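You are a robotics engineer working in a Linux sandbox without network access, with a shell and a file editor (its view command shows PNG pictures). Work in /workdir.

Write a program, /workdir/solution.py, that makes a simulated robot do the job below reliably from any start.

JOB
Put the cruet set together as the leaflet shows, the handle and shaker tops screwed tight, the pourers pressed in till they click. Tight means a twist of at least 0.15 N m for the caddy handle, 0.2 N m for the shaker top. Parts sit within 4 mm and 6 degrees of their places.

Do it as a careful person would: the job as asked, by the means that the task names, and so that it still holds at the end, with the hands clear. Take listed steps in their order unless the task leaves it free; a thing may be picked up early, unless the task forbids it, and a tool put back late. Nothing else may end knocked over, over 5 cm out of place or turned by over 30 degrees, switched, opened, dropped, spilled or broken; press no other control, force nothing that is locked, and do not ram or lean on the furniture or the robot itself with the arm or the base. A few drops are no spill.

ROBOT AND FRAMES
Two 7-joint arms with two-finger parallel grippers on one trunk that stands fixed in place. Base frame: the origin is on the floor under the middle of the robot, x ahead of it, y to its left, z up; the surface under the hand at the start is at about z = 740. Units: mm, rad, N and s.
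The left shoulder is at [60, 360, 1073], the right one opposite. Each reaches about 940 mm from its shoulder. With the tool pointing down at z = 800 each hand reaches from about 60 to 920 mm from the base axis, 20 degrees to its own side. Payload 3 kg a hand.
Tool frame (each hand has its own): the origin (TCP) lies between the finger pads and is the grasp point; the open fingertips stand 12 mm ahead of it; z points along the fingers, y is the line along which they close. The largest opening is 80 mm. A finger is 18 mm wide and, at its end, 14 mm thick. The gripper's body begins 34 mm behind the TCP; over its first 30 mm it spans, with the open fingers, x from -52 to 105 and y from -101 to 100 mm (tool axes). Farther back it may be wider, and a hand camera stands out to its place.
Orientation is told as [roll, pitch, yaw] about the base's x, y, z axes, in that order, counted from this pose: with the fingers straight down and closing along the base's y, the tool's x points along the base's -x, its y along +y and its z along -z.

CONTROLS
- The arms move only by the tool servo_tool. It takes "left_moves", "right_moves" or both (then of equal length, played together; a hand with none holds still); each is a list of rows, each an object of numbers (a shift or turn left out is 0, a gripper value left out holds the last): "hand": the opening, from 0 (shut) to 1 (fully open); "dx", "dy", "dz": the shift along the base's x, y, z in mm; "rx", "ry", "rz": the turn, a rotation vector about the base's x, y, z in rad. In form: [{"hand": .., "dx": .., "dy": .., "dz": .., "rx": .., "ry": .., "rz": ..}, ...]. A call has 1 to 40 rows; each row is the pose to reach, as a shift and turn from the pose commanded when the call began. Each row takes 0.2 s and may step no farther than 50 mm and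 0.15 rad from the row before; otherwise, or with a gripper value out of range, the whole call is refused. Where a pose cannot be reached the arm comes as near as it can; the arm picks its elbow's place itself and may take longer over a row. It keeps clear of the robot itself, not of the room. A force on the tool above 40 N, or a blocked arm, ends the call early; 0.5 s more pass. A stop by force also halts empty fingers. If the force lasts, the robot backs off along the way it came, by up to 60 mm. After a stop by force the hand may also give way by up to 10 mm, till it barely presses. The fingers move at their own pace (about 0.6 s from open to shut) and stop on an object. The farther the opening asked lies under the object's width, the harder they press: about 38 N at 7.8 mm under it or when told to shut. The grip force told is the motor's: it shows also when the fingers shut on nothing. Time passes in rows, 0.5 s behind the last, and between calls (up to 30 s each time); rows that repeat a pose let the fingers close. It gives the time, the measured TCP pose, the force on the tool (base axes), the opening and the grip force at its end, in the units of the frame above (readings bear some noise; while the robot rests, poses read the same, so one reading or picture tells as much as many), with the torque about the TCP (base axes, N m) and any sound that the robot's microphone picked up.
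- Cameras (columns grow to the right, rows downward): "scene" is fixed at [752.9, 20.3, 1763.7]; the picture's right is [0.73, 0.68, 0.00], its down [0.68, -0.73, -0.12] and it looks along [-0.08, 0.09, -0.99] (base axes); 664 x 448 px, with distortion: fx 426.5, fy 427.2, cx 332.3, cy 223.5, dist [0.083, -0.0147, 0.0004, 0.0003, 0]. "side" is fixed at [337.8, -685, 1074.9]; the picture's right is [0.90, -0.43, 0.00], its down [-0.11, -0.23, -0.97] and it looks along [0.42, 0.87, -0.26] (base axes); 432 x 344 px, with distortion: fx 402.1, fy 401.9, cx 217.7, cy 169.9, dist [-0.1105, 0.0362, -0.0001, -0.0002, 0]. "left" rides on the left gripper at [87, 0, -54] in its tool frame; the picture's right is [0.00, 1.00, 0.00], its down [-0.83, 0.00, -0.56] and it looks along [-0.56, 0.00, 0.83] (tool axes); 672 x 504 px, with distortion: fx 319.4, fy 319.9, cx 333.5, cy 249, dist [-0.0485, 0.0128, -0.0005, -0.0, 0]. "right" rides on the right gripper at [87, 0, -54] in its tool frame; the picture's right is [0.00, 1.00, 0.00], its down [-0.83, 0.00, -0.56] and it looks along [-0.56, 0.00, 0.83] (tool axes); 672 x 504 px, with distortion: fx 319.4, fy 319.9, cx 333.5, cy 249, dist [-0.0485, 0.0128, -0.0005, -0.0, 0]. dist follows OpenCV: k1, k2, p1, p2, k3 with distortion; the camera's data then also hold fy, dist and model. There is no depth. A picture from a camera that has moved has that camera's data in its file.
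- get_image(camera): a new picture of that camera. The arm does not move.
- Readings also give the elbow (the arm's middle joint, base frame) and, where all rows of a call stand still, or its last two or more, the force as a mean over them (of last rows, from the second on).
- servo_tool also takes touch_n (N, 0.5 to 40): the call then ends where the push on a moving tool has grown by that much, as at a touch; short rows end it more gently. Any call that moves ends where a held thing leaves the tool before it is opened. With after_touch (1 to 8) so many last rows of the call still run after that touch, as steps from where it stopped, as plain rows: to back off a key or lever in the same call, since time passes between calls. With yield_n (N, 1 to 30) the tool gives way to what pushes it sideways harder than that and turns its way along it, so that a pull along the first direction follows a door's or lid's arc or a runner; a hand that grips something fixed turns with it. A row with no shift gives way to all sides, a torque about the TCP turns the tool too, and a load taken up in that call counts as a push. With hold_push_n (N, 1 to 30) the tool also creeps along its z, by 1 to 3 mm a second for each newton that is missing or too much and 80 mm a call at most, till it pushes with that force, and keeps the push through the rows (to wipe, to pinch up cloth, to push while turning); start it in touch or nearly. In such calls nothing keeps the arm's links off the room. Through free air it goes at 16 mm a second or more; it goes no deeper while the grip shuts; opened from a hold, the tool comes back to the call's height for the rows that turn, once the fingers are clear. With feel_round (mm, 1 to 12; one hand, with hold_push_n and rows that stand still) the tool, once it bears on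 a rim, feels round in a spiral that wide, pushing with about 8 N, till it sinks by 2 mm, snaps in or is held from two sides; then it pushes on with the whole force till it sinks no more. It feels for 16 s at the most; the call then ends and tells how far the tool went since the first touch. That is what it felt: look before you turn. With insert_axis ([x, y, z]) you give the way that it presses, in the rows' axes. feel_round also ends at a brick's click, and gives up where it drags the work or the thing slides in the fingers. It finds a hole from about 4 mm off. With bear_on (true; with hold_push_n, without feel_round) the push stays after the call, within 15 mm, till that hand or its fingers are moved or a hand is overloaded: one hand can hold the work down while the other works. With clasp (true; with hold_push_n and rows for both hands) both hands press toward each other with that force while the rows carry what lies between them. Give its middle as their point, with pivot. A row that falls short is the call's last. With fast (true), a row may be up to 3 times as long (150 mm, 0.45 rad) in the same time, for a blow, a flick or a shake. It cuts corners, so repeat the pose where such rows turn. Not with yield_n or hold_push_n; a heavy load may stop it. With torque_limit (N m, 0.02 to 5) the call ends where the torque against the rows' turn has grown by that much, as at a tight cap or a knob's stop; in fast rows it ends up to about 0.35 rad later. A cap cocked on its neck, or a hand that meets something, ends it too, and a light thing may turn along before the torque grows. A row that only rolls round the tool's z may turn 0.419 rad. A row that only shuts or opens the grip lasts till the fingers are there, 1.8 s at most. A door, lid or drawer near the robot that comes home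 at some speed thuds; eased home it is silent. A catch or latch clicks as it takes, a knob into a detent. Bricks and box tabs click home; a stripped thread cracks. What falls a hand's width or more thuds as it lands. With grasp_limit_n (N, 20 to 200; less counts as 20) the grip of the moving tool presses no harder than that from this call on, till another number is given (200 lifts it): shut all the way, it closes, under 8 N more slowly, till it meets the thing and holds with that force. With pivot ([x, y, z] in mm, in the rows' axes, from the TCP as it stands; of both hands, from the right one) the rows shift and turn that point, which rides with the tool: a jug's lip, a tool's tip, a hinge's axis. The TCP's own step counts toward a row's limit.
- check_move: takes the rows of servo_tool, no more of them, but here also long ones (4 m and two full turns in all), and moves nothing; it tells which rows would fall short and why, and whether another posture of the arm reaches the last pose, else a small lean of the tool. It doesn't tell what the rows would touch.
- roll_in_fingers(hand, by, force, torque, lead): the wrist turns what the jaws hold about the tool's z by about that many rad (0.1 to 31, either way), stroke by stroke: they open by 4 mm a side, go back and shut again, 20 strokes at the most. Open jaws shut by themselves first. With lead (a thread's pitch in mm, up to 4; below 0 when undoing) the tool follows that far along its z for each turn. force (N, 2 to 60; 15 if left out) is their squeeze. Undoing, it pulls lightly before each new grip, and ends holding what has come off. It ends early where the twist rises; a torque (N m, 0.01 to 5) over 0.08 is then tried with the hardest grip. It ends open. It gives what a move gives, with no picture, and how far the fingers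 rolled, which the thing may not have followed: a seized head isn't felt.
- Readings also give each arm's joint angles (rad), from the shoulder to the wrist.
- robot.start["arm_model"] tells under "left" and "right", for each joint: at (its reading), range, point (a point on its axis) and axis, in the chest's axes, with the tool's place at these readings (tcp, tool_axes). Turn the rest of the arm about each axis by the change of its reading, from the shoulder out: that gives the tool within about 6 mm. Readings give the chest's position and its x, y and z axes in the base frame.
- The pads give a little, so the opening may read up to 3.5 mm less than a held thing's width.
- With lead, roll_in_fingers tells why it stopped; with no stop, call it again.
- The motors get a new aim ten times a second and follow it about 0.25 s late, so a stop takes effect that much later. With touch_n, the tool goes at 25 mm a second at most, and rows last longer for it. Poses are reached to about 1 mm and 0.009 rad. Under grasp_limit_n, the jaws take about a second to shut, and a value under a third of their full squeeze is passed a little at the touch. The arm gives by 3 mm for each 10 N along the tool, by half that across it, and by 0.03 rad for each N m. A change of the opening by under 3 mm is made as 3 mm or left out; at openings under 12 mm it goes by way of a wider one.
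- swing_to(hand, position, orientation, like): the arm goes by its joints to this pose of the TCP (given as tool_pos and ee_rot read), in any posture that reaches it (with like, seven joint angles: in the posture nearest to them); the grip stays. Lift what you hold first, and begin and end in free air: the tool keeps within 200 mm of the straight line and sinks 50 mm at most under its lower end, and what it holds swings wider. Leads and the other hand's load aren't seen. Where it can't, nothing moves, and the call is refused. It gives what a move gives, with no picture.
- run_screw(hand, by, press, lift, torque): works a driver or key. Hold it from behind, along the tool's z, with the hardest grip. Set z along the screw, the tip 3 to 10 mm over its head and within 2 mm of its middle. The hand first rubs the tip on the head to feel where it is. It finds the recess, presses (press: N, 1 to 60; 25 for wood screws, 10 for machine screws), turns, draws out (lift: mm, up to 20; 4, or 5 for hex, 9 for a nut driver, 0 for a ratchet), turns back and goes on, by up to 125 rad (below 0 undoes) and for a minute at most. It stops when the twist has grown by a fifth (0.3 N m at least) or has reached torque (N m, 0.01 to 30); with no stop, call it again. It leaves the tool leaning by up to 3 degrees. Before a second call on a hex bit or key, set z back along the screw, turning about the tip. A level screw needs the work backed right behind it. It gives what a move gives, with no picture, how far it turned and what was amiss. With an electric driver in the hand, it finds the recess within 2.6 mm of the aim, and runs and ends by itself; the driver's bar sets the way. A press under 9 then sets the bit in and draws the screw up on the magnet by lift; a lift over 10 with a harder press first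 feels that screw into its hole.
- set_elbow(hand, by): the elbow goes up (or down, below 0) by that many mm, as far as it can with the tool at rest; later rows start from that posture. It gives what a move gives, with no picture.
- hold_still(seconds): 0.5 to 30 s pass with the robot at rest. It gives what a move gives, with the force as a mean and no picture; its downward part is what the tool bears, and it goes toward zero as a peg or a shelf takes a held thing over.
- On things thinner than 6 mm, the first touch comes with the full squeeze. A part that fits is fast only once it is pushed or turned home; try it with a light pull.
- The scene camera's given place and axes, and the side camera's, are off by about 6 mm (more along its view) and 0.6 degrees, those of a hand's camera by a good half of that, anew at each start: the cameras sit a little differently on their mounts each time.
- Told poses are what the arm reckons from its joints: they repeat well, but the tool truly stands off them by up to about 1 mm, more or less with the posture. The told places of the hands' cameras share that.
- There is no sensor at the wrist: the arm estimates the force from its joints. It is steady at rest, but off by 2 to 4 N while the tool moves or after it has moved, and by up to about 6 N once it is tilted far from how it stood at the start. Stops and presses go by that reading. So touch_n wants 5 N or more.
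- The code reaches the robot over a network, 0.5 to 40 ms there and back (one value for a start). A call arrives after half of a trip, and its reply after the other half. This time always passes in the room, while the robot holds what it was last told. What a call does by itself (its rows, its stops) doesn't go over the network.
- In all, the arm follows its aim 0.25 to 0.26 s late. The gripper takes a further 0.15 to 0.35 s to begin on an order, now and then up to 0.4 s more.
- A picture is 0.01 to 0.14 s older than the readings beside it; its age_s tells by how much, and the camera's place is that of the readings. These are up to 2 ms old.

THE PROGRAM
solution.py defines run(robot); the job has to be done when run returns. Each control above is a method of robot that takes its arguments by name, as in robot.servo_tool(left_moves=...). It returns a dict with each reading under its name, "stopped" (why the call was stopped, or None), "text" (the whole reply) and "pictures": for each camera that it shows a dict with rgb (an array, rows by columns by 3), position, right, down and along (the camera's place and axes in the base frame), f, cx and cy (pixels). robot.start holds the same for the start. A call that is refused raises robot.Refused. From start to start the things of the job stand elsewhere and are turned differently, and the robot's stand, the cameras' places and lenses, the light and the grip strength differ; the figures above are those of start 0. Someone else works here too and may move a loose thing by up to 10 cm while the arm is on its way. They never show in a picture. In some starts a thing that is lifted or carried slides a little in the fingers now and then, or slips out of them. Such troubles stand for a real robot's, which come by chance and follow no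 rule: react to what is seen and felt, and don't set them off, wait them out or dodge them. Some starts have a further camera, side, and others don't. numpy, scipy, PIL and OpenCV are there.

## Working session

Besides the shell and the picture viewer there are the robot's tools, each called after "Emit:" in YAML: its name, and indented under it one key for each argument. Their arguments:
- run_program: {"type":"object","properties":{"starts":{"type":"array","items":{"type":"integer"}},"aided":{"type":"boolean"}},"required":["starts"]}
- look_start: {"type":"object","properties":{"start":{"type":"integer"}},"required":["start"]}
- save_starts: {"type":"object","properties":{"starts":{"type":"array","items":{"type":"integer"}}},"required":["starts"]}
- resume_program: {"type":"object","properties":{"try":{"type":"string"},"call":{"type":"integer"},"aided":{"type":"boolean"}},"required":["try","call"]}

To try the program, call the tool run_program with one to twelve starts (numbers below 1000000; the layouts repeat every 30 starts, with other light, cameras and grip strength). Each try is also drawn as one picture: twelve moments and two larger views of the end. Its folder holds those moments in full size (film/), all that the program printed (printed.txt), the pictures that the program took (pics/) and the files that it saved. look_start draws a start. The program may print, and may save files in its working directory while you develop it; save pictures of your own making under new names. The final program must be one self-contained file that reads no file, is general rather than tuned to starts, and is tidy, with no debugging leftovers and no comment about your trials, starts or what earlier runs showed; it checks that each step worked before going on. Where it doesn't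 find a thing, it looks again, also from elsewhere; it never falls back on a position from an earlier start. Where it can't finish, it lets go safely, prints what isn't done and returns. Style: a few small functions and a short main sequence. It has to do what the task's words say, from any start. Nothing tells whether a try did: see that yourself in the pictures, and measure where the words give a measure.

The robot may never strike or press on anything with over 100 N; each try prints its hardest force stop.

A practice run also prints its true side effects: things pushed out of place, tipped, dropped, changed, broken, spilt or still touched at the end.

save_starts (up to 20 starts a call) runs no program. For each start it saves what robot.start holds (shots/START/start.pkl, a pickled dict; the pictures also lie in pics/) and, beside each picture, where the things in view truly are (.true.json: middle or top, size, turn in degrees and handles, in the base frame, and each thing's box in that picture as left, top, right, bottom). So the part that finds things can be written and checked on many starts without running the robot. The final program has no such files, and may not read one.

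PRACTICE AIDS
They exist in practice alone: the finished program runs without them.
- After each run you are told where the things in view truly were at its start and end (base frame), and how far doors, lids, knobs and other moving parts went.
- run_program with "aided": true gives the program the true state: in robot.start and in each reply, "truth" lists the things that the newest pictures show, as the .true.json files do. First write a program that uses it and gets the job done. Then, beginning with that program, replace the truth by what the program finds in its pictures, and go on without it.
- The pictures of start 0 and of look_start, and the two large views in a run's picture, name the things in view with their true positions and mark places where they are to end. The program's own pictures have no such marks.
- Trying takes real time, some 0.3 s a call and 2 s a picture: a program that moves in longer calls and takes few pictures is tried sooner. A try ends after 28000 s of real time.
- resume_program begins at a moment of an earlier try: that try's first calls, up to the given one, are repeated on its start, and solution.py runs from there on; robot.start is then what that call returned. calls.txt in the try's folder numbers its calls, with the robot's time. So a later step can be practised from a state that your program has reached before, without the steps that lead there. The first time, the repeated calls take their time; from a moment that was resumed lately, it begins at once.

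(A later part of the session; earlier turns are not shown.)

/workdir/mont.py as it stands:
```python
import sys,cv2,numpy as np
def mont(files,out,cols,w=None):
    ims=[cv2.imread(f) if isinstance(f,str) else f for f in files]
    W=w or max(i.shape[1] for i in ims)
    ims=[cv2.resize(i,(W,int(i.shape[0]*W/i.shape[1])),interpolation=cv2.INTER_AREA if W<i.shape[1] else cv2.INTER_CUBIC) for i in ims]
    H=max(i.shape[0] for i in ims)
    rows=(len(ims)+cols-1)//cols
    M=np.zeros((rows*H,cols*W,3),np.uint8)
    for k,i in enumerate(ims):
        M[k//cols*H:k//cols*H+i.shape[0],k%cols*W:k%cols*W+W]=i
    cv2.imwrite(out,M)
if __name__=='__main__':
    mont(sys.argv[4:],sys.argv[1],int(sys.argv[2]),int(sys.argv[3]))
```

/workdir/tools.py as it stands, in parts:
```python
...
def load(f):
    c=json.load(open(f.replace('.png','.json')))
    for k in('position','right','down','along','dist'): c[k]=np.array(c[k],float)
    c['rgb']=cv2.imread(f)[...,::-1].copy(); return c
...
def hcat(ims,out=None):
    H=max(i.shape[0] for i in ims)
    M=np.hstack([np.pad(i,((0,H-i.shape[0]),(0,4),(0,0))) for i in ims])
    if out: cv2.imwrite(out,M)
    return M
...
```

Emit:
run_program:
  starts: [1,2,3,4,11,14]
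  aided: true

```text
start 1: the program ran to its end; ended at 212 s after 146 calls; force stops 0; side effects: none; picture: runs/014_start1/film.png
truly, at the start (base frame, mm): caddy base middle [791.0, 91.0, 774.0], turned -84.0 degrees; gallery plate middle [708.0, 363.0, 759.0], turned -103.0 degrees; oil bottle middle [802.0, -130.0, 806.0], turned 98.0 degrees; vinegar bottle middle [816.0, -229.0, 806.0], turned 98.0 degrees; shaker jar middle [728.0, -140.0, 790.0], turned 98.0 degrees; shaker jar middle [742.0, -239.0, 790.0], turned 98.0 degrees; caddy handle middle [788.0, 235.0, 804.0], turned 77.0 degrees; pourer middle [824.0, 383.0, 775.0], turned 77.0 degrees; pourer middle [807.0, 310.0, 775.0], turned 77.0 degrees; shaker top middle [657.0, -151.0, 754.0], turned 98.0 degrees; shaker top middle [671.0, -250.0, 754.0], turned 98.0 degrees
truly, at the end (base frame, mm): caddy base middle [473.0, 94.0, 774.0], turned -45.0 degrees; gallery plate middle [707.0, 363.0, 759.0], turned -103.0 degrees; oil bottle middle [802.0, -129.0, 806.0], turned 99.0 degrees; vinegar bottle middle [816.0, -229.0, 806.0], turned 98.0 degrees; shaker jar middle [727.0, -141.0, 790.0], turned 102.0 degrees; shaker jar middle [742.0, -239.0, 790.0], turned 98.0 degrees; caddy handle middle [788.0, 235.0, 804.0], turned 77.0 degrees; pourer middle [823.0, 383.0, 775.0], turned 77.0 degrees; pourer middle [807.0, 310.0, 775.0], turned 77.0 degrees; shaker top middle [659.0, -150.0, 754.0], turned 102.0 degrees; shaker top middle [671.0, -250.0, 754.0], turned 98.0 degrees; grey bottle tray middle [737.0, -190.0, 747.0], turned -82.0 degrees; cruet leaflet middle [1001.0, 69.0, 873.0], turned -89.0 degrees; tea towel middle [890.0, -449.0, 763.0], its own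 corners [[1023.0, -362.0, 762.0], [1006.0, -446.0, 741.0], [793.0, -486.0, 741.0], [913.0, -422.0, 785.0]], 24% lying open
caddy base 0.0 [('grip', 23.4, ([-0.0, -0.0, -12.0], 0)), ('lift', 23.4, ([0.0, -0.0, -12.0], 0)), ('carry', 23.4, ([0.0, 0.0, -13.0], 0))]
gallery plate 0.0 [('grip', 65.1, ([1.0, -0.0, -2.0], 0)), ('lift', 65.0, ([1.0, -0.0, -1.0], 0)), ('carry', 65.0, ([-0.0, -1.0, -2.0], 0)), ('back', 65.0, ([0.0, -0.0, -2.0], 0))]
caddy handle 0.0 [('grip', 28.3, ([-0.0, 0.0, -49.0], 0)), ('lift', 28.3, ([0.0, 1.0, -48.0], 0)), ('carry', 28.2, ([0.0, 1.0, -48.0], 1)), ('back', 28.2, ([0.0, 0.0, -49.0], 1))]
pourer 0.0 [('grip', 21.6, ([-0.0, -1.0, -0.0], 0)), ('lift', 21.6, ([-1.0, -0.0, -0.0], 0)), ('carry', 21.6, ([-1.0, -0.0, -1.0], 0)), ('back', 21.6, ([-1.0, -1.0, -1.0], 0))]
shaker jar 0.1 [('grip', 37.0, ([-0.0, -0.0, -30.0], 0)), ('lift', 37.0, ([-0.0, -0.0, -30.0], 0)), ('carry', 37.0, ([-0.0, 0.0, -30.0], 0)), ('back', 37.0, ([-0.0, -0.0, -31.0], 1))]
shaker top 0.0 [('grip', 36.8, ([0.0, -0.0, -6.0], 0)), ('lift', 36.8, ([0.0, 0.0, -6.0], 0)), ('carry', 36.4, ([0.0, -0.0, -7.0], 0)), ('back', 36.4, ([0.0, -0.0, -7.0], 1))]
oil bottle 0.0 [('grip', 22.3, ([-2.0, 1.0, -57.0], 0)), ('lift', 22.3, ([-2.0, 0.0, -57.0], 0)), ('carry', 22.3, ([-2.0, -0.0, -58.0], 1)), ('back', 22.3, ([-2.0, 0.0, -57.0], 1))]

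start 2: the program ran to its end; ended at 218 s after 146 calls; force stops 0; side effects: none; picture: runs/014_start2/film.png
truly, at the start (base frame, mm): caddy base middle [692.0, -34.0, 774.0], turned -3.0 degrees; gallery plate middle [696.0, 220.0, 759.0], turned -75.0 degrees; oil bottle middle [809.0, -216.0, 806.0], turned 85.0 degrees; vinegar bottle middle [800.0, -316.0, 806.0], turned 85.0 degrees; shaker jar middle [734.0, -210.0, 790.0], turned 85.0 degrees; shaker jar middle [725.0, -309.0, 790.0], turned 85.0 degrees; caddy handle middle [826.0, 143.0, 804.0], turned 105.0 degrees; pourer middle [789.0, 290.0, 775.0], turned 105.0 degrees; pourer middle [808.0, 218.0, 775.0], turned 105.0 degrees; shaker top middle [663.0, -204.0, 754.0], turned 85.0 degrees; shaker top middle [655.0, -303.0, 754.0], turned 85.0 degrees; grey bottle tray middle [732.0, -260.0, 747.0], turned -95.0 degrees; grey caddy tray middle [726.0, 202.0, 750.0], turned -75.0 degrees
truly, at the end (base frame, mm): caddy base middle [607.0, -23.0, 774.0], turned -4.0 degrees; gallery plate middle [696.0, 220.0, 759.0], turned -75.0 degrees; oil bottle middle [809.0, -216.0, 806.0], turned 85.0 degrees; vinegar bottle middle [800.0, -316.0, 806.0], turned 85.0 degrees; shaker jar middle [734.0, -210.0, 790.0], turned 85.0 degrees; shaker jar middle [725.0, -309.0, 790.0], turned 85.0 degrees; caddy handle middle [826.0, 143.0, 804.0], turned 104.0 degrees; pourer middle [514.0, 30.0, 768.0], turned 102.0 degrees; pourer middle [808.0, 218.0, 775.0], turned 105.0 degrees; shaker top middle [664.0, -204.0, 754.0], turned 85.0 degrees; shaker top middle [655.0, -303.0, 754.0], turned 85.0 degrees; grey bottle tray middle [732.0, -260.0, 747.0], turned -95.0 degrees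; cruet leaflet middle [1021.0, -29.0, 873.0], turned -90.0 degrees; tea towel middle [890.0, -549.0, 763.0], its own corners [[1023.0, -462.0, 762.0], [1006.0, -546.0, 741.0], [793.0, -586.0, 741.0], [914.0, -522.0, 785.0]], 24% lying open
caddy base 0.1 [('grip', 23.8, ([0.0, -1.0, -12.0], 0)), ('lift', 23.4, ([1.0, -1.0, -12.0], 0)), ('carry', 0.0, ([108.0, 74.0, -42.0], 0))]
gallery plate 0.1 [('grip', 65.2, ([0.0, -0.0, -1.0], 0)), ('lift', 65.2, ([0.0, -0.0, -1.0], 0)), ('carry', 65.2, ([0.0, -0.0, -0.0], 0)), ('back', 65.2, ([-0.0, -0.0, -0.0], 0))]
caddy handle 0.0 [('grip', 28.8, ([-7.0, 1.0, -47.0], 0)), ('lift', 28.8, ([-7.0, 0.0, -48.0], 0)), ('carry', 28.8, ([-7.0, 0.0, -47.0], 0)), ('back', 28.8, ([-7.0, 0.0, -48.0], 1))]
pourer 0.1 [('grip', 21.6, ([0.0, -0.0, 0.0], 0)), ('lift', 21.6, ([-0.0, 0.0, -0.0], 0)), ('carry', 21.6, ([0.0, 0.0, 1.0], 0)), ('back', 0.0, ([-44.0, -42.0, -146.0], 0))]
shaker jar 0.0 [('grip', 37.1, ([0.0, -1.0, -30.0], 1)), ('lift', 37.1, ([-0.0, -0.0, -30.0], 1)), ('carry', 37.1, ([1.0, -0.0, -30.0], 1)), ('back', 37.1, ([0.0, -1.0, -30.0], 1))]
shaker top 0.0 [('grip', 36.7, ([0.0, -1.0, -6.0], 0)), ('lift', 36.7, ([-0.0, -0.0, -6.0], 0)), ('carry', 36.7, ([1.0, -1.0, -6.0], 0)), ('back', 36.7, ([-0.0, -1.0, -7.0], 1))]
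oil bottle 0.0 [('grip', 22.3, ([0.0, -1.0, -57.0], 0)), ('lift', 22.3, ([0.0, -1.0, -58.0], 1)), ('carry', 22.3, ([0.0, -0.0, -56.0], 0)), ('back', 22.3, ([-0.0, -1.0, -57.0], 0))]

start 3: the program ran to its end; ended at 206 s after 146 calls; force stops 0; side effects: none; picture: runs/014_start3/film.png
truly, at the start (base frame, mm): caddy base middle [556.0, -14.0, 774.0], turned 53.0 degrees; gallery plate middle [600.0, 257.0, 759.0], turned -94.0 degrees; oil bottle middle [717.0, -224.0, 806.0], turned 89.0 degrees; vinegar bottle middle [715.0, -324.0, 806.0], turned 89.0 degrees; shaker jar middle [642.0, -222.0, 790.0], turned 89.0 degrees; shaker jar middle [640.0, -322.0, 790.0], turned 89.0 degrees; caddy handle middle [700.0, 143.0, 804.0], turned 86.0 degrees; pourer middle [711.0, 295.0, 775.0], turned 86.0 degrees; pourer middle [706.0, 220.0, 775.0], turned 86.0 degrees; shaker top middle [571.0, -221.0, 754.0], turned 89.0 degrees; shaker top middle [569.0, -321.0, 754.0], turned 89.0 degrees; grey caddy tray middle [624.0, 231.0, 750.0], turned -94.0 degrees; grey bottle tray middle [643.0, -272.0, 747.0], turned -91.0 degrees; cruet leaflet middle [891.0, -18.0, 873.0], turned -87.0 degrees
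truly, at the end (base frame, mm): caddy base middle [387.0, 4.0, 774.0], turned 45.0 degrees; gallery plate middle [600.0, 257.0, 759.0], turned -94.0 degrees; oil bottle middle [716.0, -223.0, 806.0], turned 88.0 degrees; vinegar bottle middle [715.0, -324.0, 806.0], turned 89.0 degrees; shaker jar middle [642.0, -222.0, 790.0], turned 89.0 degrees; shaker jar middle [640.0, -322.0, 790.0], turned 89.0 degrees; caddy handle middle [700.0, 144.0, 804.0], turned 86.0 degrees; pourer middle [711.0, 294.0, 775.0], turned 85.0 degrees; pourer middle [706.0, 220.0, 775.0], turned 86.0 degrees; shaker top middle [571.0, -222.0, 754.0], turned 89.0 degrees; shaker top middle [569.0, -321.0, 754.0], turned 89.0 degrees; grey bottle tray middle [643.0, -272.0, 747.0], turned -91.0 degrees; cruet leaflet middle [891.0, -18.0, 873.0], turned -87.0 degrees; tea towel middle [790.0, -549.0, 763.0], its own corners [[923.0, -462.0, 762.0], [906.0, -546.0, 741.0], [693.0, -586.0, 741.0], [813.0, -522.0, 785.0]], 24% lying open; grey caddy tray middle [623.0, 231.0, 750.0], turned -94.0 degrees
caddy base 0.0 [('grip', 23.5, ([1.0, -1.0, -11.0], 0)), ('lift', 23.5, ([1.0, -1.0, -12.0], 0)), ('carry', 23.5, ([1.0, -1.0, -12.0], 1))]
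gallery plate 0.1 [('grip', 65.1, ([-0.0, -0.0, -1.0], 0)), ('lift', 65.1, ([1.0, 0.0, -1.0], 0)), ('carry', 65.1, ([-0.0, -0.0, -0.0], 0)), ('back', 65.1, ([-0.0, -1.0, -0.0], 0))]
caddy handle 0.1 [('grip', 28.9, ([0.0, 0.0, -48.0], 0)), ('lift', 28.9, ([0.0, -0.0, -48.0], 0)), ('carry', 28.9, ([0.0, 1.0, -48.0], 1)), ('back', 28.9, ([-0.0, -0.0, -49.0], 1))]
pourer 0.1 [('grip', 21.6, ([-0.0, -0.0, -0.0], 0)), ('lift', 21.6, ([-0.0, -0.0, -1.0], 1)), ('carry', 21.6, ([-0.0, -0.0, 0.0], 0)), ('back', 21.6, ([-1.0, -1.0, -1.0], 1))]
shaker jar 0.0 [('grip', 37.5, ([-0.0, -1.0, -31.0], 0)), ('lift', 37.5, ([-1.0, -1.0, -31.0], 1)), ('carry', 37.5, ([-0.0, -0.0, -31.0], 0)), ('back', 37.5, ([-0.0, -0.0, -31.0], 0))]
shaker top 0.0 [('grip', 37.3, ([0.0, -1.0, -6.0], 0)), ('lift', 37.3, ([0.0, -1.0, -7.0], 0)), ('carry', 37.3, ([0.0, -1.0, -6.0], 0)), ('back', 37.3, ([0.0, -0.0, -6.0], 0))]
oil bottle 0.0 [('grip', 22.7, ([-0.0, -0.0, -57.0], 1)), ('lift', 22.7, ([-1.0, 0.0, -57.0], 1)), ('carry', 22.7, ([0.0, -0.0, -57.0], 1)), ('back', 22.7, ([-0.0, -0.0, -57.0], 1))]

start 4: the program ran to its end; ended at 203 s after 146 calls; force stops 1, the hardest at 86 N; side effects: none; picture: runs/014_start4/film.png
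truly, at the start (base frame, mm): caddy base middle [643.0, 60.0, 774.0], turned -40.0 degrees; gallery plate middle [647.0, 362.0, 759.0], turned -75.0 degrees; oil bottle middle [750.0, -142.0, 806.0], turned 90.0 degrees; vinegar bottle middle [751.0, -242.0, 806.0], turned 90.0 degrees; shaker jar middle [675.0, -142.0, 790.0], turned 90.0 degrees; shaker jar middle [676.0, -242.0, 790.0], turned 90.0 degrees; caddy handle middle [777.0, 286.0, 804.0], turned 105.0 degrees; pourer middle [740.0, 433.0, 775.0], turned 105.0 degrees; pourer middle [759.0, 361.0, 775.0], turned 105.0 degrees; shaker top middle [604.0, -143.0, 754.0], turned 90.0 degrees; shaker top middle [605.0, -243.0, 754.0], turned 90.0 degrees; grey bottle tray middle [678.0, -192.0, 747.0], turned -90.0 degrees; grey caddy tray middle [677.0, 344.0, 750.0], turned -75.0 degrees; tea towel middle [840.0, -449.0, 763.0], its own corners [[973.0, -362.0, 762.0], [956.0, -446.0, 741.0], [743.0, -486.0, 741.0], [863.0, -422.0, 785.0]], 24% lying open
truly, at the end (base frame, mm): caddy base middle [699.0, 63.0, 774.0], turned -41.0 degrees; gallery plate middle [647.0, 362.0, 759.0], turned -75.0 degrees; oil bottle middle [750.0, -140.0, 806.0], turned 91.0 degrees; vinegar bottle middle [751.0, -242.0, 806.0], turned 90.0 degrees; shaker jar middle [674.0, -141.0, 790.0], turned 100.0 degrees; shaker jar middle [676.0, -242.0, 790.0], turned 90.0 degrees; caddy handle middle [777.0, 285.0, 804.0], turned 105.0 degrees; pourer middle [739.0, 433.0, 775.0], turned 102.0 degrees; pourer middle [759.0, 360.0, 775.0], turned 105.0 degrees; shaker top middle [604.0, -143.0, 754.0], turned 90.0 degrees; shaker top middle [605.0, -243.0, 754.0], turned 90.0 degrees; grey bottle tray middle [678.0,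 -192.0, 747.0], turned -90.0 degrees; cruet leaflet middle [959.0, 80.0, 873.0], turned -91.0 degrees; tea towel middle [840.0, -449.0, 763.0], its own corners [[973.0, -362.0, 762.0], [956.0, -446.0, 741.0], [743.0, -486.0, 741.0], [863.0, -422.0, 785.0]], 24% lying open; grey caddy tray middle [677.0, 344.0, 750.0], turned -75.0 degrees
caddy base 0.0 [('grip', 0.0, ([56.0, 3.0, -13.0], 0)), ('lift', 0.0, ([55.0, 4.0, -43.0], 0)), ('carry', 0.0, ([282.0, -10.0, -40.0], 0))]
gallery plate 0.0 [('grip', 65.1, ([-0.0, -0.0, -1.0], 0)), ('lift', 65.1, ([0.0, -0.0, -1.0], 0)), ('carry', 65.1, ([-1.0, -0.0, -1.0], 0)), ('back', 64.7, ([-0.0, -0.0, -3.0], 0))]
caddy handle 0.0 [('grip', 28.9, ([-1.0, -0.0, -48.0], 0)), ('lift', 28.9, ([-0.0, -0.0, -48.0], 0)), ('carry', 28.9, ([0.0, 0.0, -48.0], 0)), ('back', 28.9, ([0.0, -0.0, -48.0], 0))]
pourer 0.0 [('grip', 21.8, ([-0.0, 0.0, -0.0], 0)), ('lift', 21.4, ([-1.0, 0.0, -4.0], 0)), ('carry', 21.4, ([-1.0, -0.0, -4.0], 0)), ('back', 21.4, ([-1.0, -0.0, -4.0], 0))]
shaker jar 0.1 [('grip', 37.4, ([0.0, 1.0, -31.0], 1)), ('lift', 37.4, ([0.0, 1.0, -31.0], 1)), ('carry', 37.4, ([-0.0, 0.0, -31.0], 1)), ('back', 37.1, ([0.0, 0.0, -31.0], 0))]
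shaker top 0.0 [('grip', 0.0, ([-1.0, 0.0, -24.0], 0)), ('lift', 0.0, ([0.0, 1.0, -153.0], 0)), ('carry', 0.0, ([186.0, -239.0, -136.0], 0)), ('back', 0.0, ([0.0, 0.0, -136.0], 0))]
oil bottle 0.0 [('grip', 22.6, ([1.0, 1.0, -57.0], 0)), ('lift', 22.6, ([1.0, 0.0, -57.0], 1)), ('carry', 22.6, ([0.0, 1.0, -57.0], 1)), ('back', 22.6, ([0.0, 1.0, -58.0], 1))]

start 11: the program ran to its end; ended at 209 s after 146 calls; force stops 1, the hardest at 80 N; side effects: none; picture: runs/014_start11/film.png
truly, at the start (base frame, mm): caddy base middle [718.0, 99.0, 774.0], turned 171.0 degrees; gallery plate middle [746.0, 433.0, 759.0], turned -86.0 degrees; oil bottle middle [852.0, -74.0, 806.0], turned 98.0 degrees; vinegar bottle middle [867.0, -172.0, 806.0], turned 98.0 degrees; shaker jar middle [778.0, -84.0, 790.0], turned 98.0 degrees; shaker jar middle [792.0, -183.0, 790.0], turned 98.0 degrees; caddy handle middle [860.0, 333.0, 804.0], turned 94.0 degrees; pourer middle [851.0, 484.0, 775.0], turned 94.0 degrees; pourer middle [856.0, 410.0, 775.0], turned 94.0 degrees; shaker top middle [708.0, -95.0, 754.0], turned 98.0 degrees; shaker top middle [722.0, -194.0, 754.0], turned 98.0 degrees; grey bottle tray middle [787.0, -134.0, 747.0], turned -82.0 degrees; tea towel middle [940.0, -399.0, 763.0], its own corners [[1073.0, -312.0, 762.0], [1056.0, -396.0, 741.0], [843.0, -436.0, 741.0], [963.0, -372.0, 785.0]], 24% lying open
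truly, at the end (base frame, mm): caddy base middle [523.0, 157.0, 774.0], turned 134.0 degrees; gallery plate middle [746.0, 433.0, 759.0], turned -86.0 degrees; oil bottle middle [852.0, -73.0, 806.0], turned 99.0 degrees; vinegar bottle middle [867.0, -172.0, 806.0], turned 98.0 degrees; shaker jar middle [777.0, -85.0, 790.0], turned 99.0 degrees; shaker jar middle [793.0, -183.0, 790.0], turned 98.0 degrees; caddy handle middle [860.0, 332.0, 804.0], turned 94.0 degrees; pourer middle [609.0, 110.0, 751.0], turned -47.0 degrees; pourer middle [856.0, 410.0, 775.0], turned 94.0 degrees; shaker top middle [708.0, -95.0, 754.0], turned 98.0 degrees; shaker top middle [722.0, -194.0, 754.0], turned 98.0 degrees; grey bottle tray middle [787.0, -134.0, 747.0], turned -82.0 degrees; cruet leaflet middle [1036.0, 171.0, 873.0], turned -89.0 degrees; tea towel middle [940.0, -399.0, 763.0], its own corners [[1073.0, -312.0, 762.0], [1056.0, -396.0, 741.0], [843.0, -436.0, 741.0], [963.0, -372.0, 785.0]], 24% lying open
caddy base 0.0 [('grip', 23.3, ([0.0, 0.0, -13.0], 0)), ('lift', 23.3, ([0.0, 1.0, -13.0], 0)), ('carry', 23.3, ([-0.0, 0.0, -16.0], 0))]
gallery plate 0.1 [('grip', 65.1, ([-1.0, 1.0, -1.0], 0)), ('lift', 65.1, ([-0.0, 1.0, -1.0], 0)), ('carry', 64.9, ([-0.0, 1.0, -3.0], 0)), ('back', 64.9, ([-1.0, 0.0, -4.0], 0))]
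caddy handle 0.1 [('grip', 28.9, ([-6.0, -0.0, -47.0], 1)), ('lift', 28.9, ([-7.0, 1.0, -48.0], 1)), ('carry', 28.9, ([-6.0, 0.0, -47.0], 1)), ('back', 28.9, ([-7.0, -0.0, -47.0], 1))]
pourer 0.2 [('grip', 21.4, ([0.0, 1.0, 0.0], 0)), ('lift', 21.4, ([0.0, 0.0, 0.0], 0)), ('carry', 0.0, ([7.0, 0.0, -150.0], 94)), ('back', 0.0, ([-15.0, -74.0, -139.0], 0))]
shaker jar 0.0 [('grip', 37.1, ([-1.0, -0.0, -31.0], 0)), ('lift', 37.1, ([-1.0, 0.0, -31.0], 0)), ('carry', 37.1, ([-1.0, -0.0, -31.0], 1)), ('back', 37.1, ([-0.0, -0.0, -31.0], 1))]
shaker top 0.0 [('grip', 0.0, ([0.0, -1.0, -24.0], 0)), ('lift', 0.0, ([1.0, 0.0, -154.0], 0)), ('carry', 0.0, ([185.0, -252.0, -135.0], 0)), ('back', 0.0, ([-1.0, -0.0, -136.0], 0))]
oil bottle 0.0 [('grip', 22.3, ([-20.0, 0.0, -53.0], 0)), ('lift', 22.3, ([-20.0, 1.0, -54.0], 1)), ('carry', 22.3, ([-19.0, 0.0, -53.0], 0)), ('back', 22.3, ([-19.0, 0.0, -53.0], 0))]

start 14: the program ran to its end; ended at 209 s after 146 calls; force stops 0; side effects: none; picture: runs/014_start14/film.png
truly, at the start (base frame, mm): caddy base middle [789.0, -29.0, 774.0], turned 171.0 degrees; gallery plate middle [708.0, 261.0, 759.0], turned -84.0 degrees; oil bottle middle [808.0, -212.0, 806.0], turned 97.0 degrees; vinegar bottle middle [821.0, -311.0, 806.0], turned 97.0 degrees; shaker jar middle [734.0, -221.0, 790.0], turned 97.0 degrees; shaker jar middle [746.0, -320.0, 790.0], turned 97.0 degrees; caddy handle middle [825.0, 166.0, 804.0], turned 96.0 degrees; pourer middle [810.0, 317.0, 775.0], turned 96.0 degrees; pourer middle [818.0, 243.0, 775.0], turned 96.0 degrees; shaker top middle [663.0, -230.0, 754.0], turned 97.0 degrees; shaker top middle [676.0, -329.0, 754.0], turned 97.0 degrees; grey bottle tray middle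 [742.0, -270.0, 747.0], turned -83.0 degrees; grey caddy tray middle [735.0, 239.0, 750.0], turned -84.0 degrees
truly, at the end (base frame, mm): caddy base middle [479.0, 3.0, 774.0], turned 135.0 degrees; gallery plate middle [707.0, 262.0, 759.0], turned -84.0 degrees; oil bottle middle [808.0, -211.0, 806.0], turned 97.0 degrees; vinegar bottle middle [821.0, -311.0, 806.0], turned 97.0 degrees; shaker jar middle [734.0, -221.0, 790.0], turned 97.0 degrees; shaker jar middle [746.0, -320.0, 790.0], turned 97.0 degrees; caddy handle middle [826.0, 168.0, 804.0], turned 97.0 degrees; pourer middle [810.0, 318.0, 775.0], turned 97.0 degrees; pourer middle [818.0, 244.0, 775.0], turned 96.0 degrees; shaker top middle [663.0, -230.0, 754.0], turned 98.0 degrees; shaker top middle [676.0, -329.0, 754.0], turned 97.0 degrees; grey bottle tray middle [742.0, -270.0, 747.0], turned -83.0 degrees; cruet leaflet middle [999.0, -67.0, 873.0], turned -93.0 degrees; tea towel middle [890.0, -549.0, 763.0], its own corners [[1023.0, -462.0, 762.0], [1006.0, -546.0, 741.0], [793.0, -586.0, 741.0], [914.0, -522.0, 785.0]], 24% lying open
caddy base 0.0 [('grip', 23.4, ([-2.0, -0.0, -13.0], 0)), ('lift', 23.4, ([-2.0, -1.0, -13.0], 0)), ('carry', 23.4, ([-2.0, -1.0, -12.0], 0))]
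gallery plate 0.1 [('grip', 65.2, ([-1.0, 1.0, -1.0], 0)), ('lift', 65.2, ([-1.0, 1.0, -1.0], 0)), ('carry', 65.2, ([-0.0, 0.0, -1.0], 0)), ('back', 65.2, ([-0.0, 0.0, -1.0], 0))]
caddy handle 0.0 [('grip', 28.7, ([-5.0, 1.0, -48.0], 0)), ('lift', 28.5, ([-5.0, 1.0, -48.0], 0)), ('carry', 28.5, ([-4.0, 2.0, -48.0], 1)), ('back', 28.3, ([-4.0, 1.0, -48.0], 1))]
pourer 0.1 [('grip', 21.7, ([-0.0, 1.0, 0.0], 0)), ('lift', 21.7, ([-0.0, 1.0, -0.0], 0)), ('carry', 21.7, ([0.0, -0.0, 0.0], 0)), ('back', 21.7, ([-0.0, 1.0, -1.0], 0))]
shaker jar 0.1 [('grip', 37.0, ([1.0, -0.0, -30.0], 0)), ('lift', 37.0, ([-0.0, -0.0, -30.0], 0)), ('carry', 37.0, ([1.0, -1.0, -30.0], 0)), ('back', 37.0, ([-0.0, -0.0, -30.0], 0))]
shaker top 0.0 [('grip', 36.9, ([-0.0, -0.0, -6.0], 0)), ('lift', 36.9, ([0.0, -0.0, -6.0], 0)), ('carry', 36.9, ([1.0, -1.0, -6.0], 0)), ('back', 36.9, ([0.0, -1.0, -6.0], 0))]
oil bottle 0.0 [('grip', 22.4, ([-0.0, 0.0, -57.0], 1)), ('lift', 22.4, ([0.0, 0.0, -57.0], 1)), ('carry', 22.4, ([1.0, -0.0, -57.0], 1)), ('back', 22.4, ([0.0, -0.0, -57.0], 1))]
```

```bash
cd /workdir
cat > p_vision.py <<'E'
"""Assembles the cruet set: base, gallery plate, handle, jars, shaker tops, bottles, pourers."""
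from dataclasses import dataclass

import cv2
import numpy as np
from scipy.spatial.transform import Rotation as Rot

UP = np.array([0.0, 0.0, 1.0])
TABLE = 740.0


def heading(angle):
    return np.array([np.cos(angle), np.sin(angle), 0.0])


def azimuth(vector):
    return np.arctan2(vector[1], vector[0])


def wrap(angle, period=2 * np.pi):
    return (angle + period / 2) % period - period / 2


def spin(yaw, lean=0.0):
    """A turn about the vertical; a lean tips the top toward the back."""
    return Rot.from_euler("ZY", [yaw, -lean])


# ---------------------------------------------------------------- shapes

def solid(profile, half=0.0, at=(0.0, 0.0), spacing=4.0):
    """Edge points of a (radius, height) profile swept round an axis, or round a square of that half width.

    A row holds the place, the edge's direction, the normals of its two faces, and 1 for a crease.
    """
    profile = np.array(profile, float)
    steps = np.diff(profile, axis=0)
    faces = steps[:, ::-1] * [1, -1] / np.hypot(*steps.T)[:, None]
    centre, rows = np.array([*at, 0.0]), []

    def normal(face, angle):
        return face[0] * heading(angle) + face[1] * UP

    for (r, z), below, above in zip(profile[1:-1], faces, faces[1:]):
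        if below @ above > 0.9:
            continue
        count = max(3, round(r * np.pi / 2 / spacing)) if r else 0
        for side in np.arange(4) * np.pi / 2:
            out, along = heading(side), heading(side + np.pi / 2)
            rim = [(half * out + s * along, side) for s in np.arange(spacing / 2 - half, half, spacing)]
            rim += [(half * (out + along), side + (k + 0.5) / count * np.pi / 2) for k in range(count)]
            rows += [[*(centre + p + r * heading(a) + z * UP), *heading(a + np.pi / 2),
                      *normal(below, a), *normal(above, a), 1] for p, a in rim]
    for start, step, face in zip(profile, steps, faces):
        count = round(abs(step[1]) / spacing) if face[0] > 0 and not half else 0
        for r, z in (start + step * (k + 0.5) / count for k in range(count)):
            rows += [[*(centre + r * heading(a) + z * UP), *normal(step / np.hypot(*step), a),
                      *normal(face, a - np.pi / 24), *normal(face, a + np.pi / 24), 0]
                     for a in np.arange(24) * np.pi / 12]
    return np.array(rows)


def bore(radius, height, at):
    return solid([(radius + 5, height), (radius, height), (radius, 0), (radius + 5, 0)], at=at)


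SHAPES = {
    "base": np.vstack([solid([(0, 0), (30, 0), (30, 16), (0, 16)], half=45, spacing=5)]),
    "plate": np.vstack([solid([(0, 0), (28, 0), (28, 8), (0, 8)], half=44, spacing=6)]
                       + [bore(r, 8, (39 * x, 39 * y)) for r, x, y in ((24, -1, 1), (24, 1, -1), (20, 1, 1), (20, -1, -1))]),
    "handle": solid([(0, 0), (10.5, 0), (10.5, 10), (6, 17), (6, 93), (14.5, 99), (14.5, 113), (9.5, 118), (0, 118)]),
    "jar": solid([(0, 0), (19, 0), (19, 77), (15.3, 80), (15.3, 90), (12.5, 90), (12.5, 80)]),
    "top": solid([(0, 0), (19, 0), (19, 15), (15.5, 18), (0, 18)], spacing=3),
    "bottle": solid([(0, 0), (23, 0), (23, 85), (20.5, 93), (11.5, 106), (11.5, 122), (8, 122), (8, 110)]),
    "pourer": solid([(0, 0), (7, 0), (8, 14), (11.5, 14), (11.5, 22), (8, 26), (4.5, 26), (2.4, 56), (0, 56)], spacing=2.5),
}


# ---------------------------------------------------------------- seeing

class View:
    """One picture, with the camera's place corrected by the mount's measured shift and turn."""

    def __init__(self, data, mount=np.zeros(6)):
        self.data, self.mount = data, np.array(mount, float)
        self.axes = np.array([data["right"], data["down"], data["along"]], float)
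        self.eye = data["position"] + self.mount[:3] @ self.axes
        self.rgb = cv2.GaussianBlur(data["rgb"].astype(np.float32), (0, 0), 0.7)
        self.rgb *= 100 / np.median(self.rgb.max(axis=2))
        gx, gy = (cv2.Sobel(self.rgb, cv2.CV_32F, *d, scale=1 / 8) for d in ((1, 0), (0, 1)))
        xx, yy, xy = (gx * gx).sum(2), (gy * gy).sum(2), (gx * gy).sum(2)
        strength = xx + yy + 12 * np.median(xx + yy) + 6
        self.grain = np.dstack([xx - yy, 2 * xy]) / strength[..., None]

    def project(self, points, mount=None):
        mount = self.mount if mount is None else mount
        axes = Rot.from_rotvec(mount[3:]).as_matrix() @ self.axes
        q = (points - (self.data["position"] + mount[:3] @ self.axes)) @ axes.T
        depth = np.maximum(q[..., 2], 1.0)
        x, y = np.clip(q[..., 0] / depth, -2, 2), np.clip(q[..., 1] / depth, -2, 2)
        k1, k2, p1, p2, k3 = self.data.get("dist", np.zeros(5))
        r = x * x + y * y
        scale = 1 + r * (k1 + r * (k2 + r * k3))
        u = x * scale + 2 * p1 * x * y + p2 * (r + 2 * x * x)
        v = y * scale + 2 * p2 * x * y + p1 * (r + 2 * y * y)
        return np.stack([self.data["f"] * u + self.data["cx"],
                         self.data.get("fy", self.data["f"]) * v + self.data["cy"]], -1)

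    def outline(self, shape, place, turn):
        """The shape's edge points that face the camera, with their unit normals in the picture."""
        sight = turn.inv().apply(self.eye - place) - shape[:, :3]
        first, second = ((sight * shape[:, k:k + 3]).sum(1) > 0 for k in (6, 9))
        seen = shape[(first != second) | (first & (shape[:, 12] > 0))]
        points = place + turn.apply(seen[:, :3])
        along = self.project(points + 0.1 * turn.apply(seen[:, 3:6])) - self.project(points)
        normals = along[:, ::-1] * [1, -1] / (np.hypot(*along.T)[:, None] + 1e-12)
        return seen[:, :3], normals


def sample(image, pixels):
    pixels = pixels.astype(np.float32)
    return cv2.remap(image, pixels, None, cv2.INTER_LINEAR, borderMode=cv2.BORDER_CONSTANT)


def agreement(view, shape, places, turn, grain=None):
    """How well the picture's edges run along the shape's outline, at each of some neighbouring places."""
    points, normals = view.outline(shape, places.mean(0), turn)
    found = sample(view.grain if grain is None else grain, view.project(places[:, None] + turn.apply(points)))
    nx, ny = normals.T
    return (found[..., 0] * (nx * nx - ny * ny) + found[..., 1] * 2 * nx * ny).mean(1)


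def nearest_edges(view, pixels, normals, reach):
    """For each point the distance along its normal to the best edge within reach, and that edge's weight."""
    steps = np.arange(-reach - 1, reach + 1.01, 0.5)
    colours = sample(view.rgb, pixels[:, None] + steps[None, :, None] * normals[:, None])
    slope = np.linalg.norm(colours[:, 2:] - colours[:, :-2], axis=2)
    peak = (slope[:, 1:-1] >= slope[:, :-2]) & (slope[:, 1:-1] > slope[:, 2:])
    merit = peak * slope[:, 1:-1] * np.exp(-(steps[2:-2] / reach) ** 2)
    rows, best = np.arange(len(pixels)), merit.argmax(1)
    left, mid, right = (slope[rows, best + k] for k in range(3))
    offset = steps[best + 2] + 0.25 * (right - left) / np.maximum(2 * mid - left - right, 1e-6)
    inside = (colours.sum(2) > 0).all(1) & (merit.max(1) > 0)
    return np.where(inside, offset, 0), inside * mid ** 2 / (mid ** 2 + 30)


def refine(views, shape, place, turn, freedom, reaches=(4, 2, 2), mount_freedom=(0,) * 6):
    """Fits the shape's outline to the pictures' edges; a freedom is how far each shift or turn may well be off.

    Returns the place, the turn and the change of the camera's mount.
    """
    scale = np.array([*freedom, *mount_freedom], float)
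    free = np.eye(12)[scale > 0] * scale
    x = np.zeros(len(free))

    def state(x):
        change = x @ free
        return place + change[:3], Rot.from_rotvec(change[3:6]) * turn, change[6:]

    def pixels(view, points, x):
        p, r, mount = state(x)
        return view.project(p + r.apply(points), view.mount + mount)

    for reach in reaches:
        slopes, gaps, weights = [], [], []
        for view in views:
            points, normals = view.outline(shape, *state(x)[:2])
            now = pixels(view, points, x)
            gap, weight = nearest_edges(view, now, normals, reach)
            slopes.append(np.array([((pixels(view, points, x + d) - now) * normals).sum(1) / 1e-3
                                    for d in 1e-3 * np.eye(len(x))]).T)
            gaps.append(gap)
            weights.append(weight)
        slopes, gaps, weights = np.vstack(slopes), np.hstack(gaps), np.hstack(weights)
        step = np.zeros(len(x))
        for spread in np.geomspace(reach, max(0.4, reach / 5), 8):
            w = weights / (1 + ((gaps - slopes @ step) / spread) ** 2) ** 2
            step = np.linalg.solve(slopes.T @ (w[:, None] * slopes) + np.eye(len(x)), slopes.T @ (w * gaps) - x)
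        x = x + step
    return state(x)
E
cat > data.py <<'E'
import json,glob,numpy as np,cv2
from tools import load,hcat,vcat
from p_vision import *
NAMES={'caddy base':'base','gallery plate':'plate','caddy handle':'handle','shaker jar':'jar','shaker top':'top','oil bottle':'bottle','vinegar bottle':'bottle','pourer':'pourer'}
HEIGHT=dict(base=68,plate=8,handle=118,jar=90,top=18,bottle=122,pourer=56)
def survey(s,run='014'):
    d=f'runs/{run}_start{s}/';log=json.load(open(d+'log.json'))
    fs=[f for f in sorted(glob.glob(d+'pics/*.png')) if '/000_' not in f]
    assert len(fs)==len(log),(len(fs),len(log))
    for e,f in zip(log,fs): e['file']=f
    return log
def things(truth,kind):
    return [(np.array(t['centre'])-[0,0,HEIGHT[kind]/2],spin(np.radians(t['yaw'])),t) for t in truth if NAMES.get(t['name'])==kind]
def draw(v,shape,p,r,size=None,sc=4,out=None,gain=1.4):
    pts,n=v.outline(shape,p,r);uv=v.project(p+r.apply(pts))
    lo=np.maximum(uv.min(0)-12,0).astype(int);hi=np.minimum(uv.max(0)+12,v.rgb.shape[1::-1]).astype(int)
    if size: sc=size/max(hi-lo)
    im=np.clip(v.data['rgb'][lo[1]:hi[1],lo[0]:hi[0],::-1]*gain,0,255).astype(np.uint8)
    im=cv2.resize(im,None,fx=sc,fy=sc,interpolation=cv2.INTER_CUBIC)
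    for q in (uv-lo+.5)*sc-.5: cv2.circle(im,tuple(int(c) for c in np.round(q*16)),16,(0,0,255),-1,cv2.LINE_AA,4)
    return cv2.rotate(im,cv2.ROTATE_180)
def calib(log,arm,shape=None):
    es=[e for e in log if e['tag']=='calib' and e['arm']==arm]
    vs=[View(load(e['file'])) for e in es]
    p,r,t=things(es[0]['truth'],'base')[0]
    q,rr,m=refine(vs,SHAPES['base'] if shape is None else shape,p,r,(10,10,0,0,0,.1),(16,12,8,4,2,2,2),(5,5,5,.01,.01,.01))
    return q,rr,m,p,r,[View(v.data,m) for v in vs]
E
cat > t1.py <<'E'
from data import *
np.set_printoptions(precision=2,suppress=True,linewidth=200)
ims=[]
for s in (1,3,11,14):
    log=survey(s)
    for arm in('left','right'):
        q,rr,m,p,r,vs=calib(log,arm)
        o=[]
        for v in vs:
            a,b,_=refine([v],SHAPES['base'],q,rr,(5,5,5,0,0,.1));o.append(a-q)
        print(s,arm,q-p,np.degrees((rr*r.inv()).as_rotvec()[2]).round(2),m[:3],np.degrees(m[3:]),[round(float(agreement(v,SHAPES['base'],q[None],rr)[0]),2) for v in vs],*o)
        if s==1 and arm=='left': ims=[draw(v,SHAPES['base'],q,rr,size=800) for v in vs[1:3]]
hcat(ims,'v/a.png')
E
python3 t1.py
```

```text
1 left [1.25 0.43 0.  ] 0.43 [-1.99  1.26 -0.19] [ 0.   -0.04 -0.07] [0.95, 0.97, 0.92, 0.95] [-0.02  0.02 -0.11] [ 0.07 -0.1  -0.4 ] [-0.02 -0.02  0.17] [-0.04  0.03 -0.1 ]
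1 right [-0.24 -0.65  0.  ] 0.5 [-2.04  0.76  3.25] [ 0.4   0.01 -0.07] [0.96, 0.98, 0.95, 0.96] [ 0.07 -0.06 -0.01] [-0.03 -0.01 -0.44] [ 0.02  0.02 -0.05] [ 0.02 -0.    0.16]
3 left [ 0.14 -1.48  0.  ] -0.31 [ 0.02  0.61 -2.44] [-0.04 -0.4  -0.31] [0.95, 0.98, 0.94, 0.95] [-0.1   0.   -0.09] [ 0.09 -0.11 -0.15] [ 0.04 -0.01  0.14] [-0.09  0.07 -0.28]
3 right [-0.5   1.28  0.  ] -0.37 [ 0.19  0.15 -4.  ] [0.08 0.   0.02] [0.9, 0.95, 0.86, 0.91] [ 0.1  -0.03 -0.06] [ 0.04 -0.03 -0.48] [-0.07 -0.07  0.08] [-0.05  0.09 -0.02]
11 left [-0.42  0.64  0.  ] -0.8 [ 2.97 -2.32  2.36] [0.09 0.05 0.12] [0.91, 0.96, 0.89, 0.92] [-0.01 -0.03 -0.14] [ 0.02  0.01 -0.12] [0.01 0.02 0.19] [-0.07 -0.   -0.18]
11 right [1.21 0.31 0.  ] -0.24 [ 0.98 -2.74 -8.56] [0.41 0.04 0.04] [0.94, 0.97, 0.92, 0.94] [-0.   -0.11 -0.27] [-0.    0.01 -0.18] [-0.03 -0.02  0.23] [ 0.    0.04 -0.18]
14 left [ 0.5  -1.69  0.  ] -0.31 [-0.9  -1.56  3.7 ] [0.16 0.12 0.07] [0.97, 0.98, 0.94, 0.96] [ 0.1   0.02 -0.19] [ 0.01  0.07 -0.76] [0.03 0.01 0.16] [-0.01 -0.02  0.08]
14 right [-1.1  -0.23  0.  ] -0.34 [-0.67  0.66 -8.07] [ 0.26 -0.07 -0.06] [0.92, 0.96, 0.91, 0.94] [-0.01  0.02 -0.08] [ 0.02 -0.01 -0.25] [0.07 0.04 0.19] [-0.11 -0.01 -0.12]
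```

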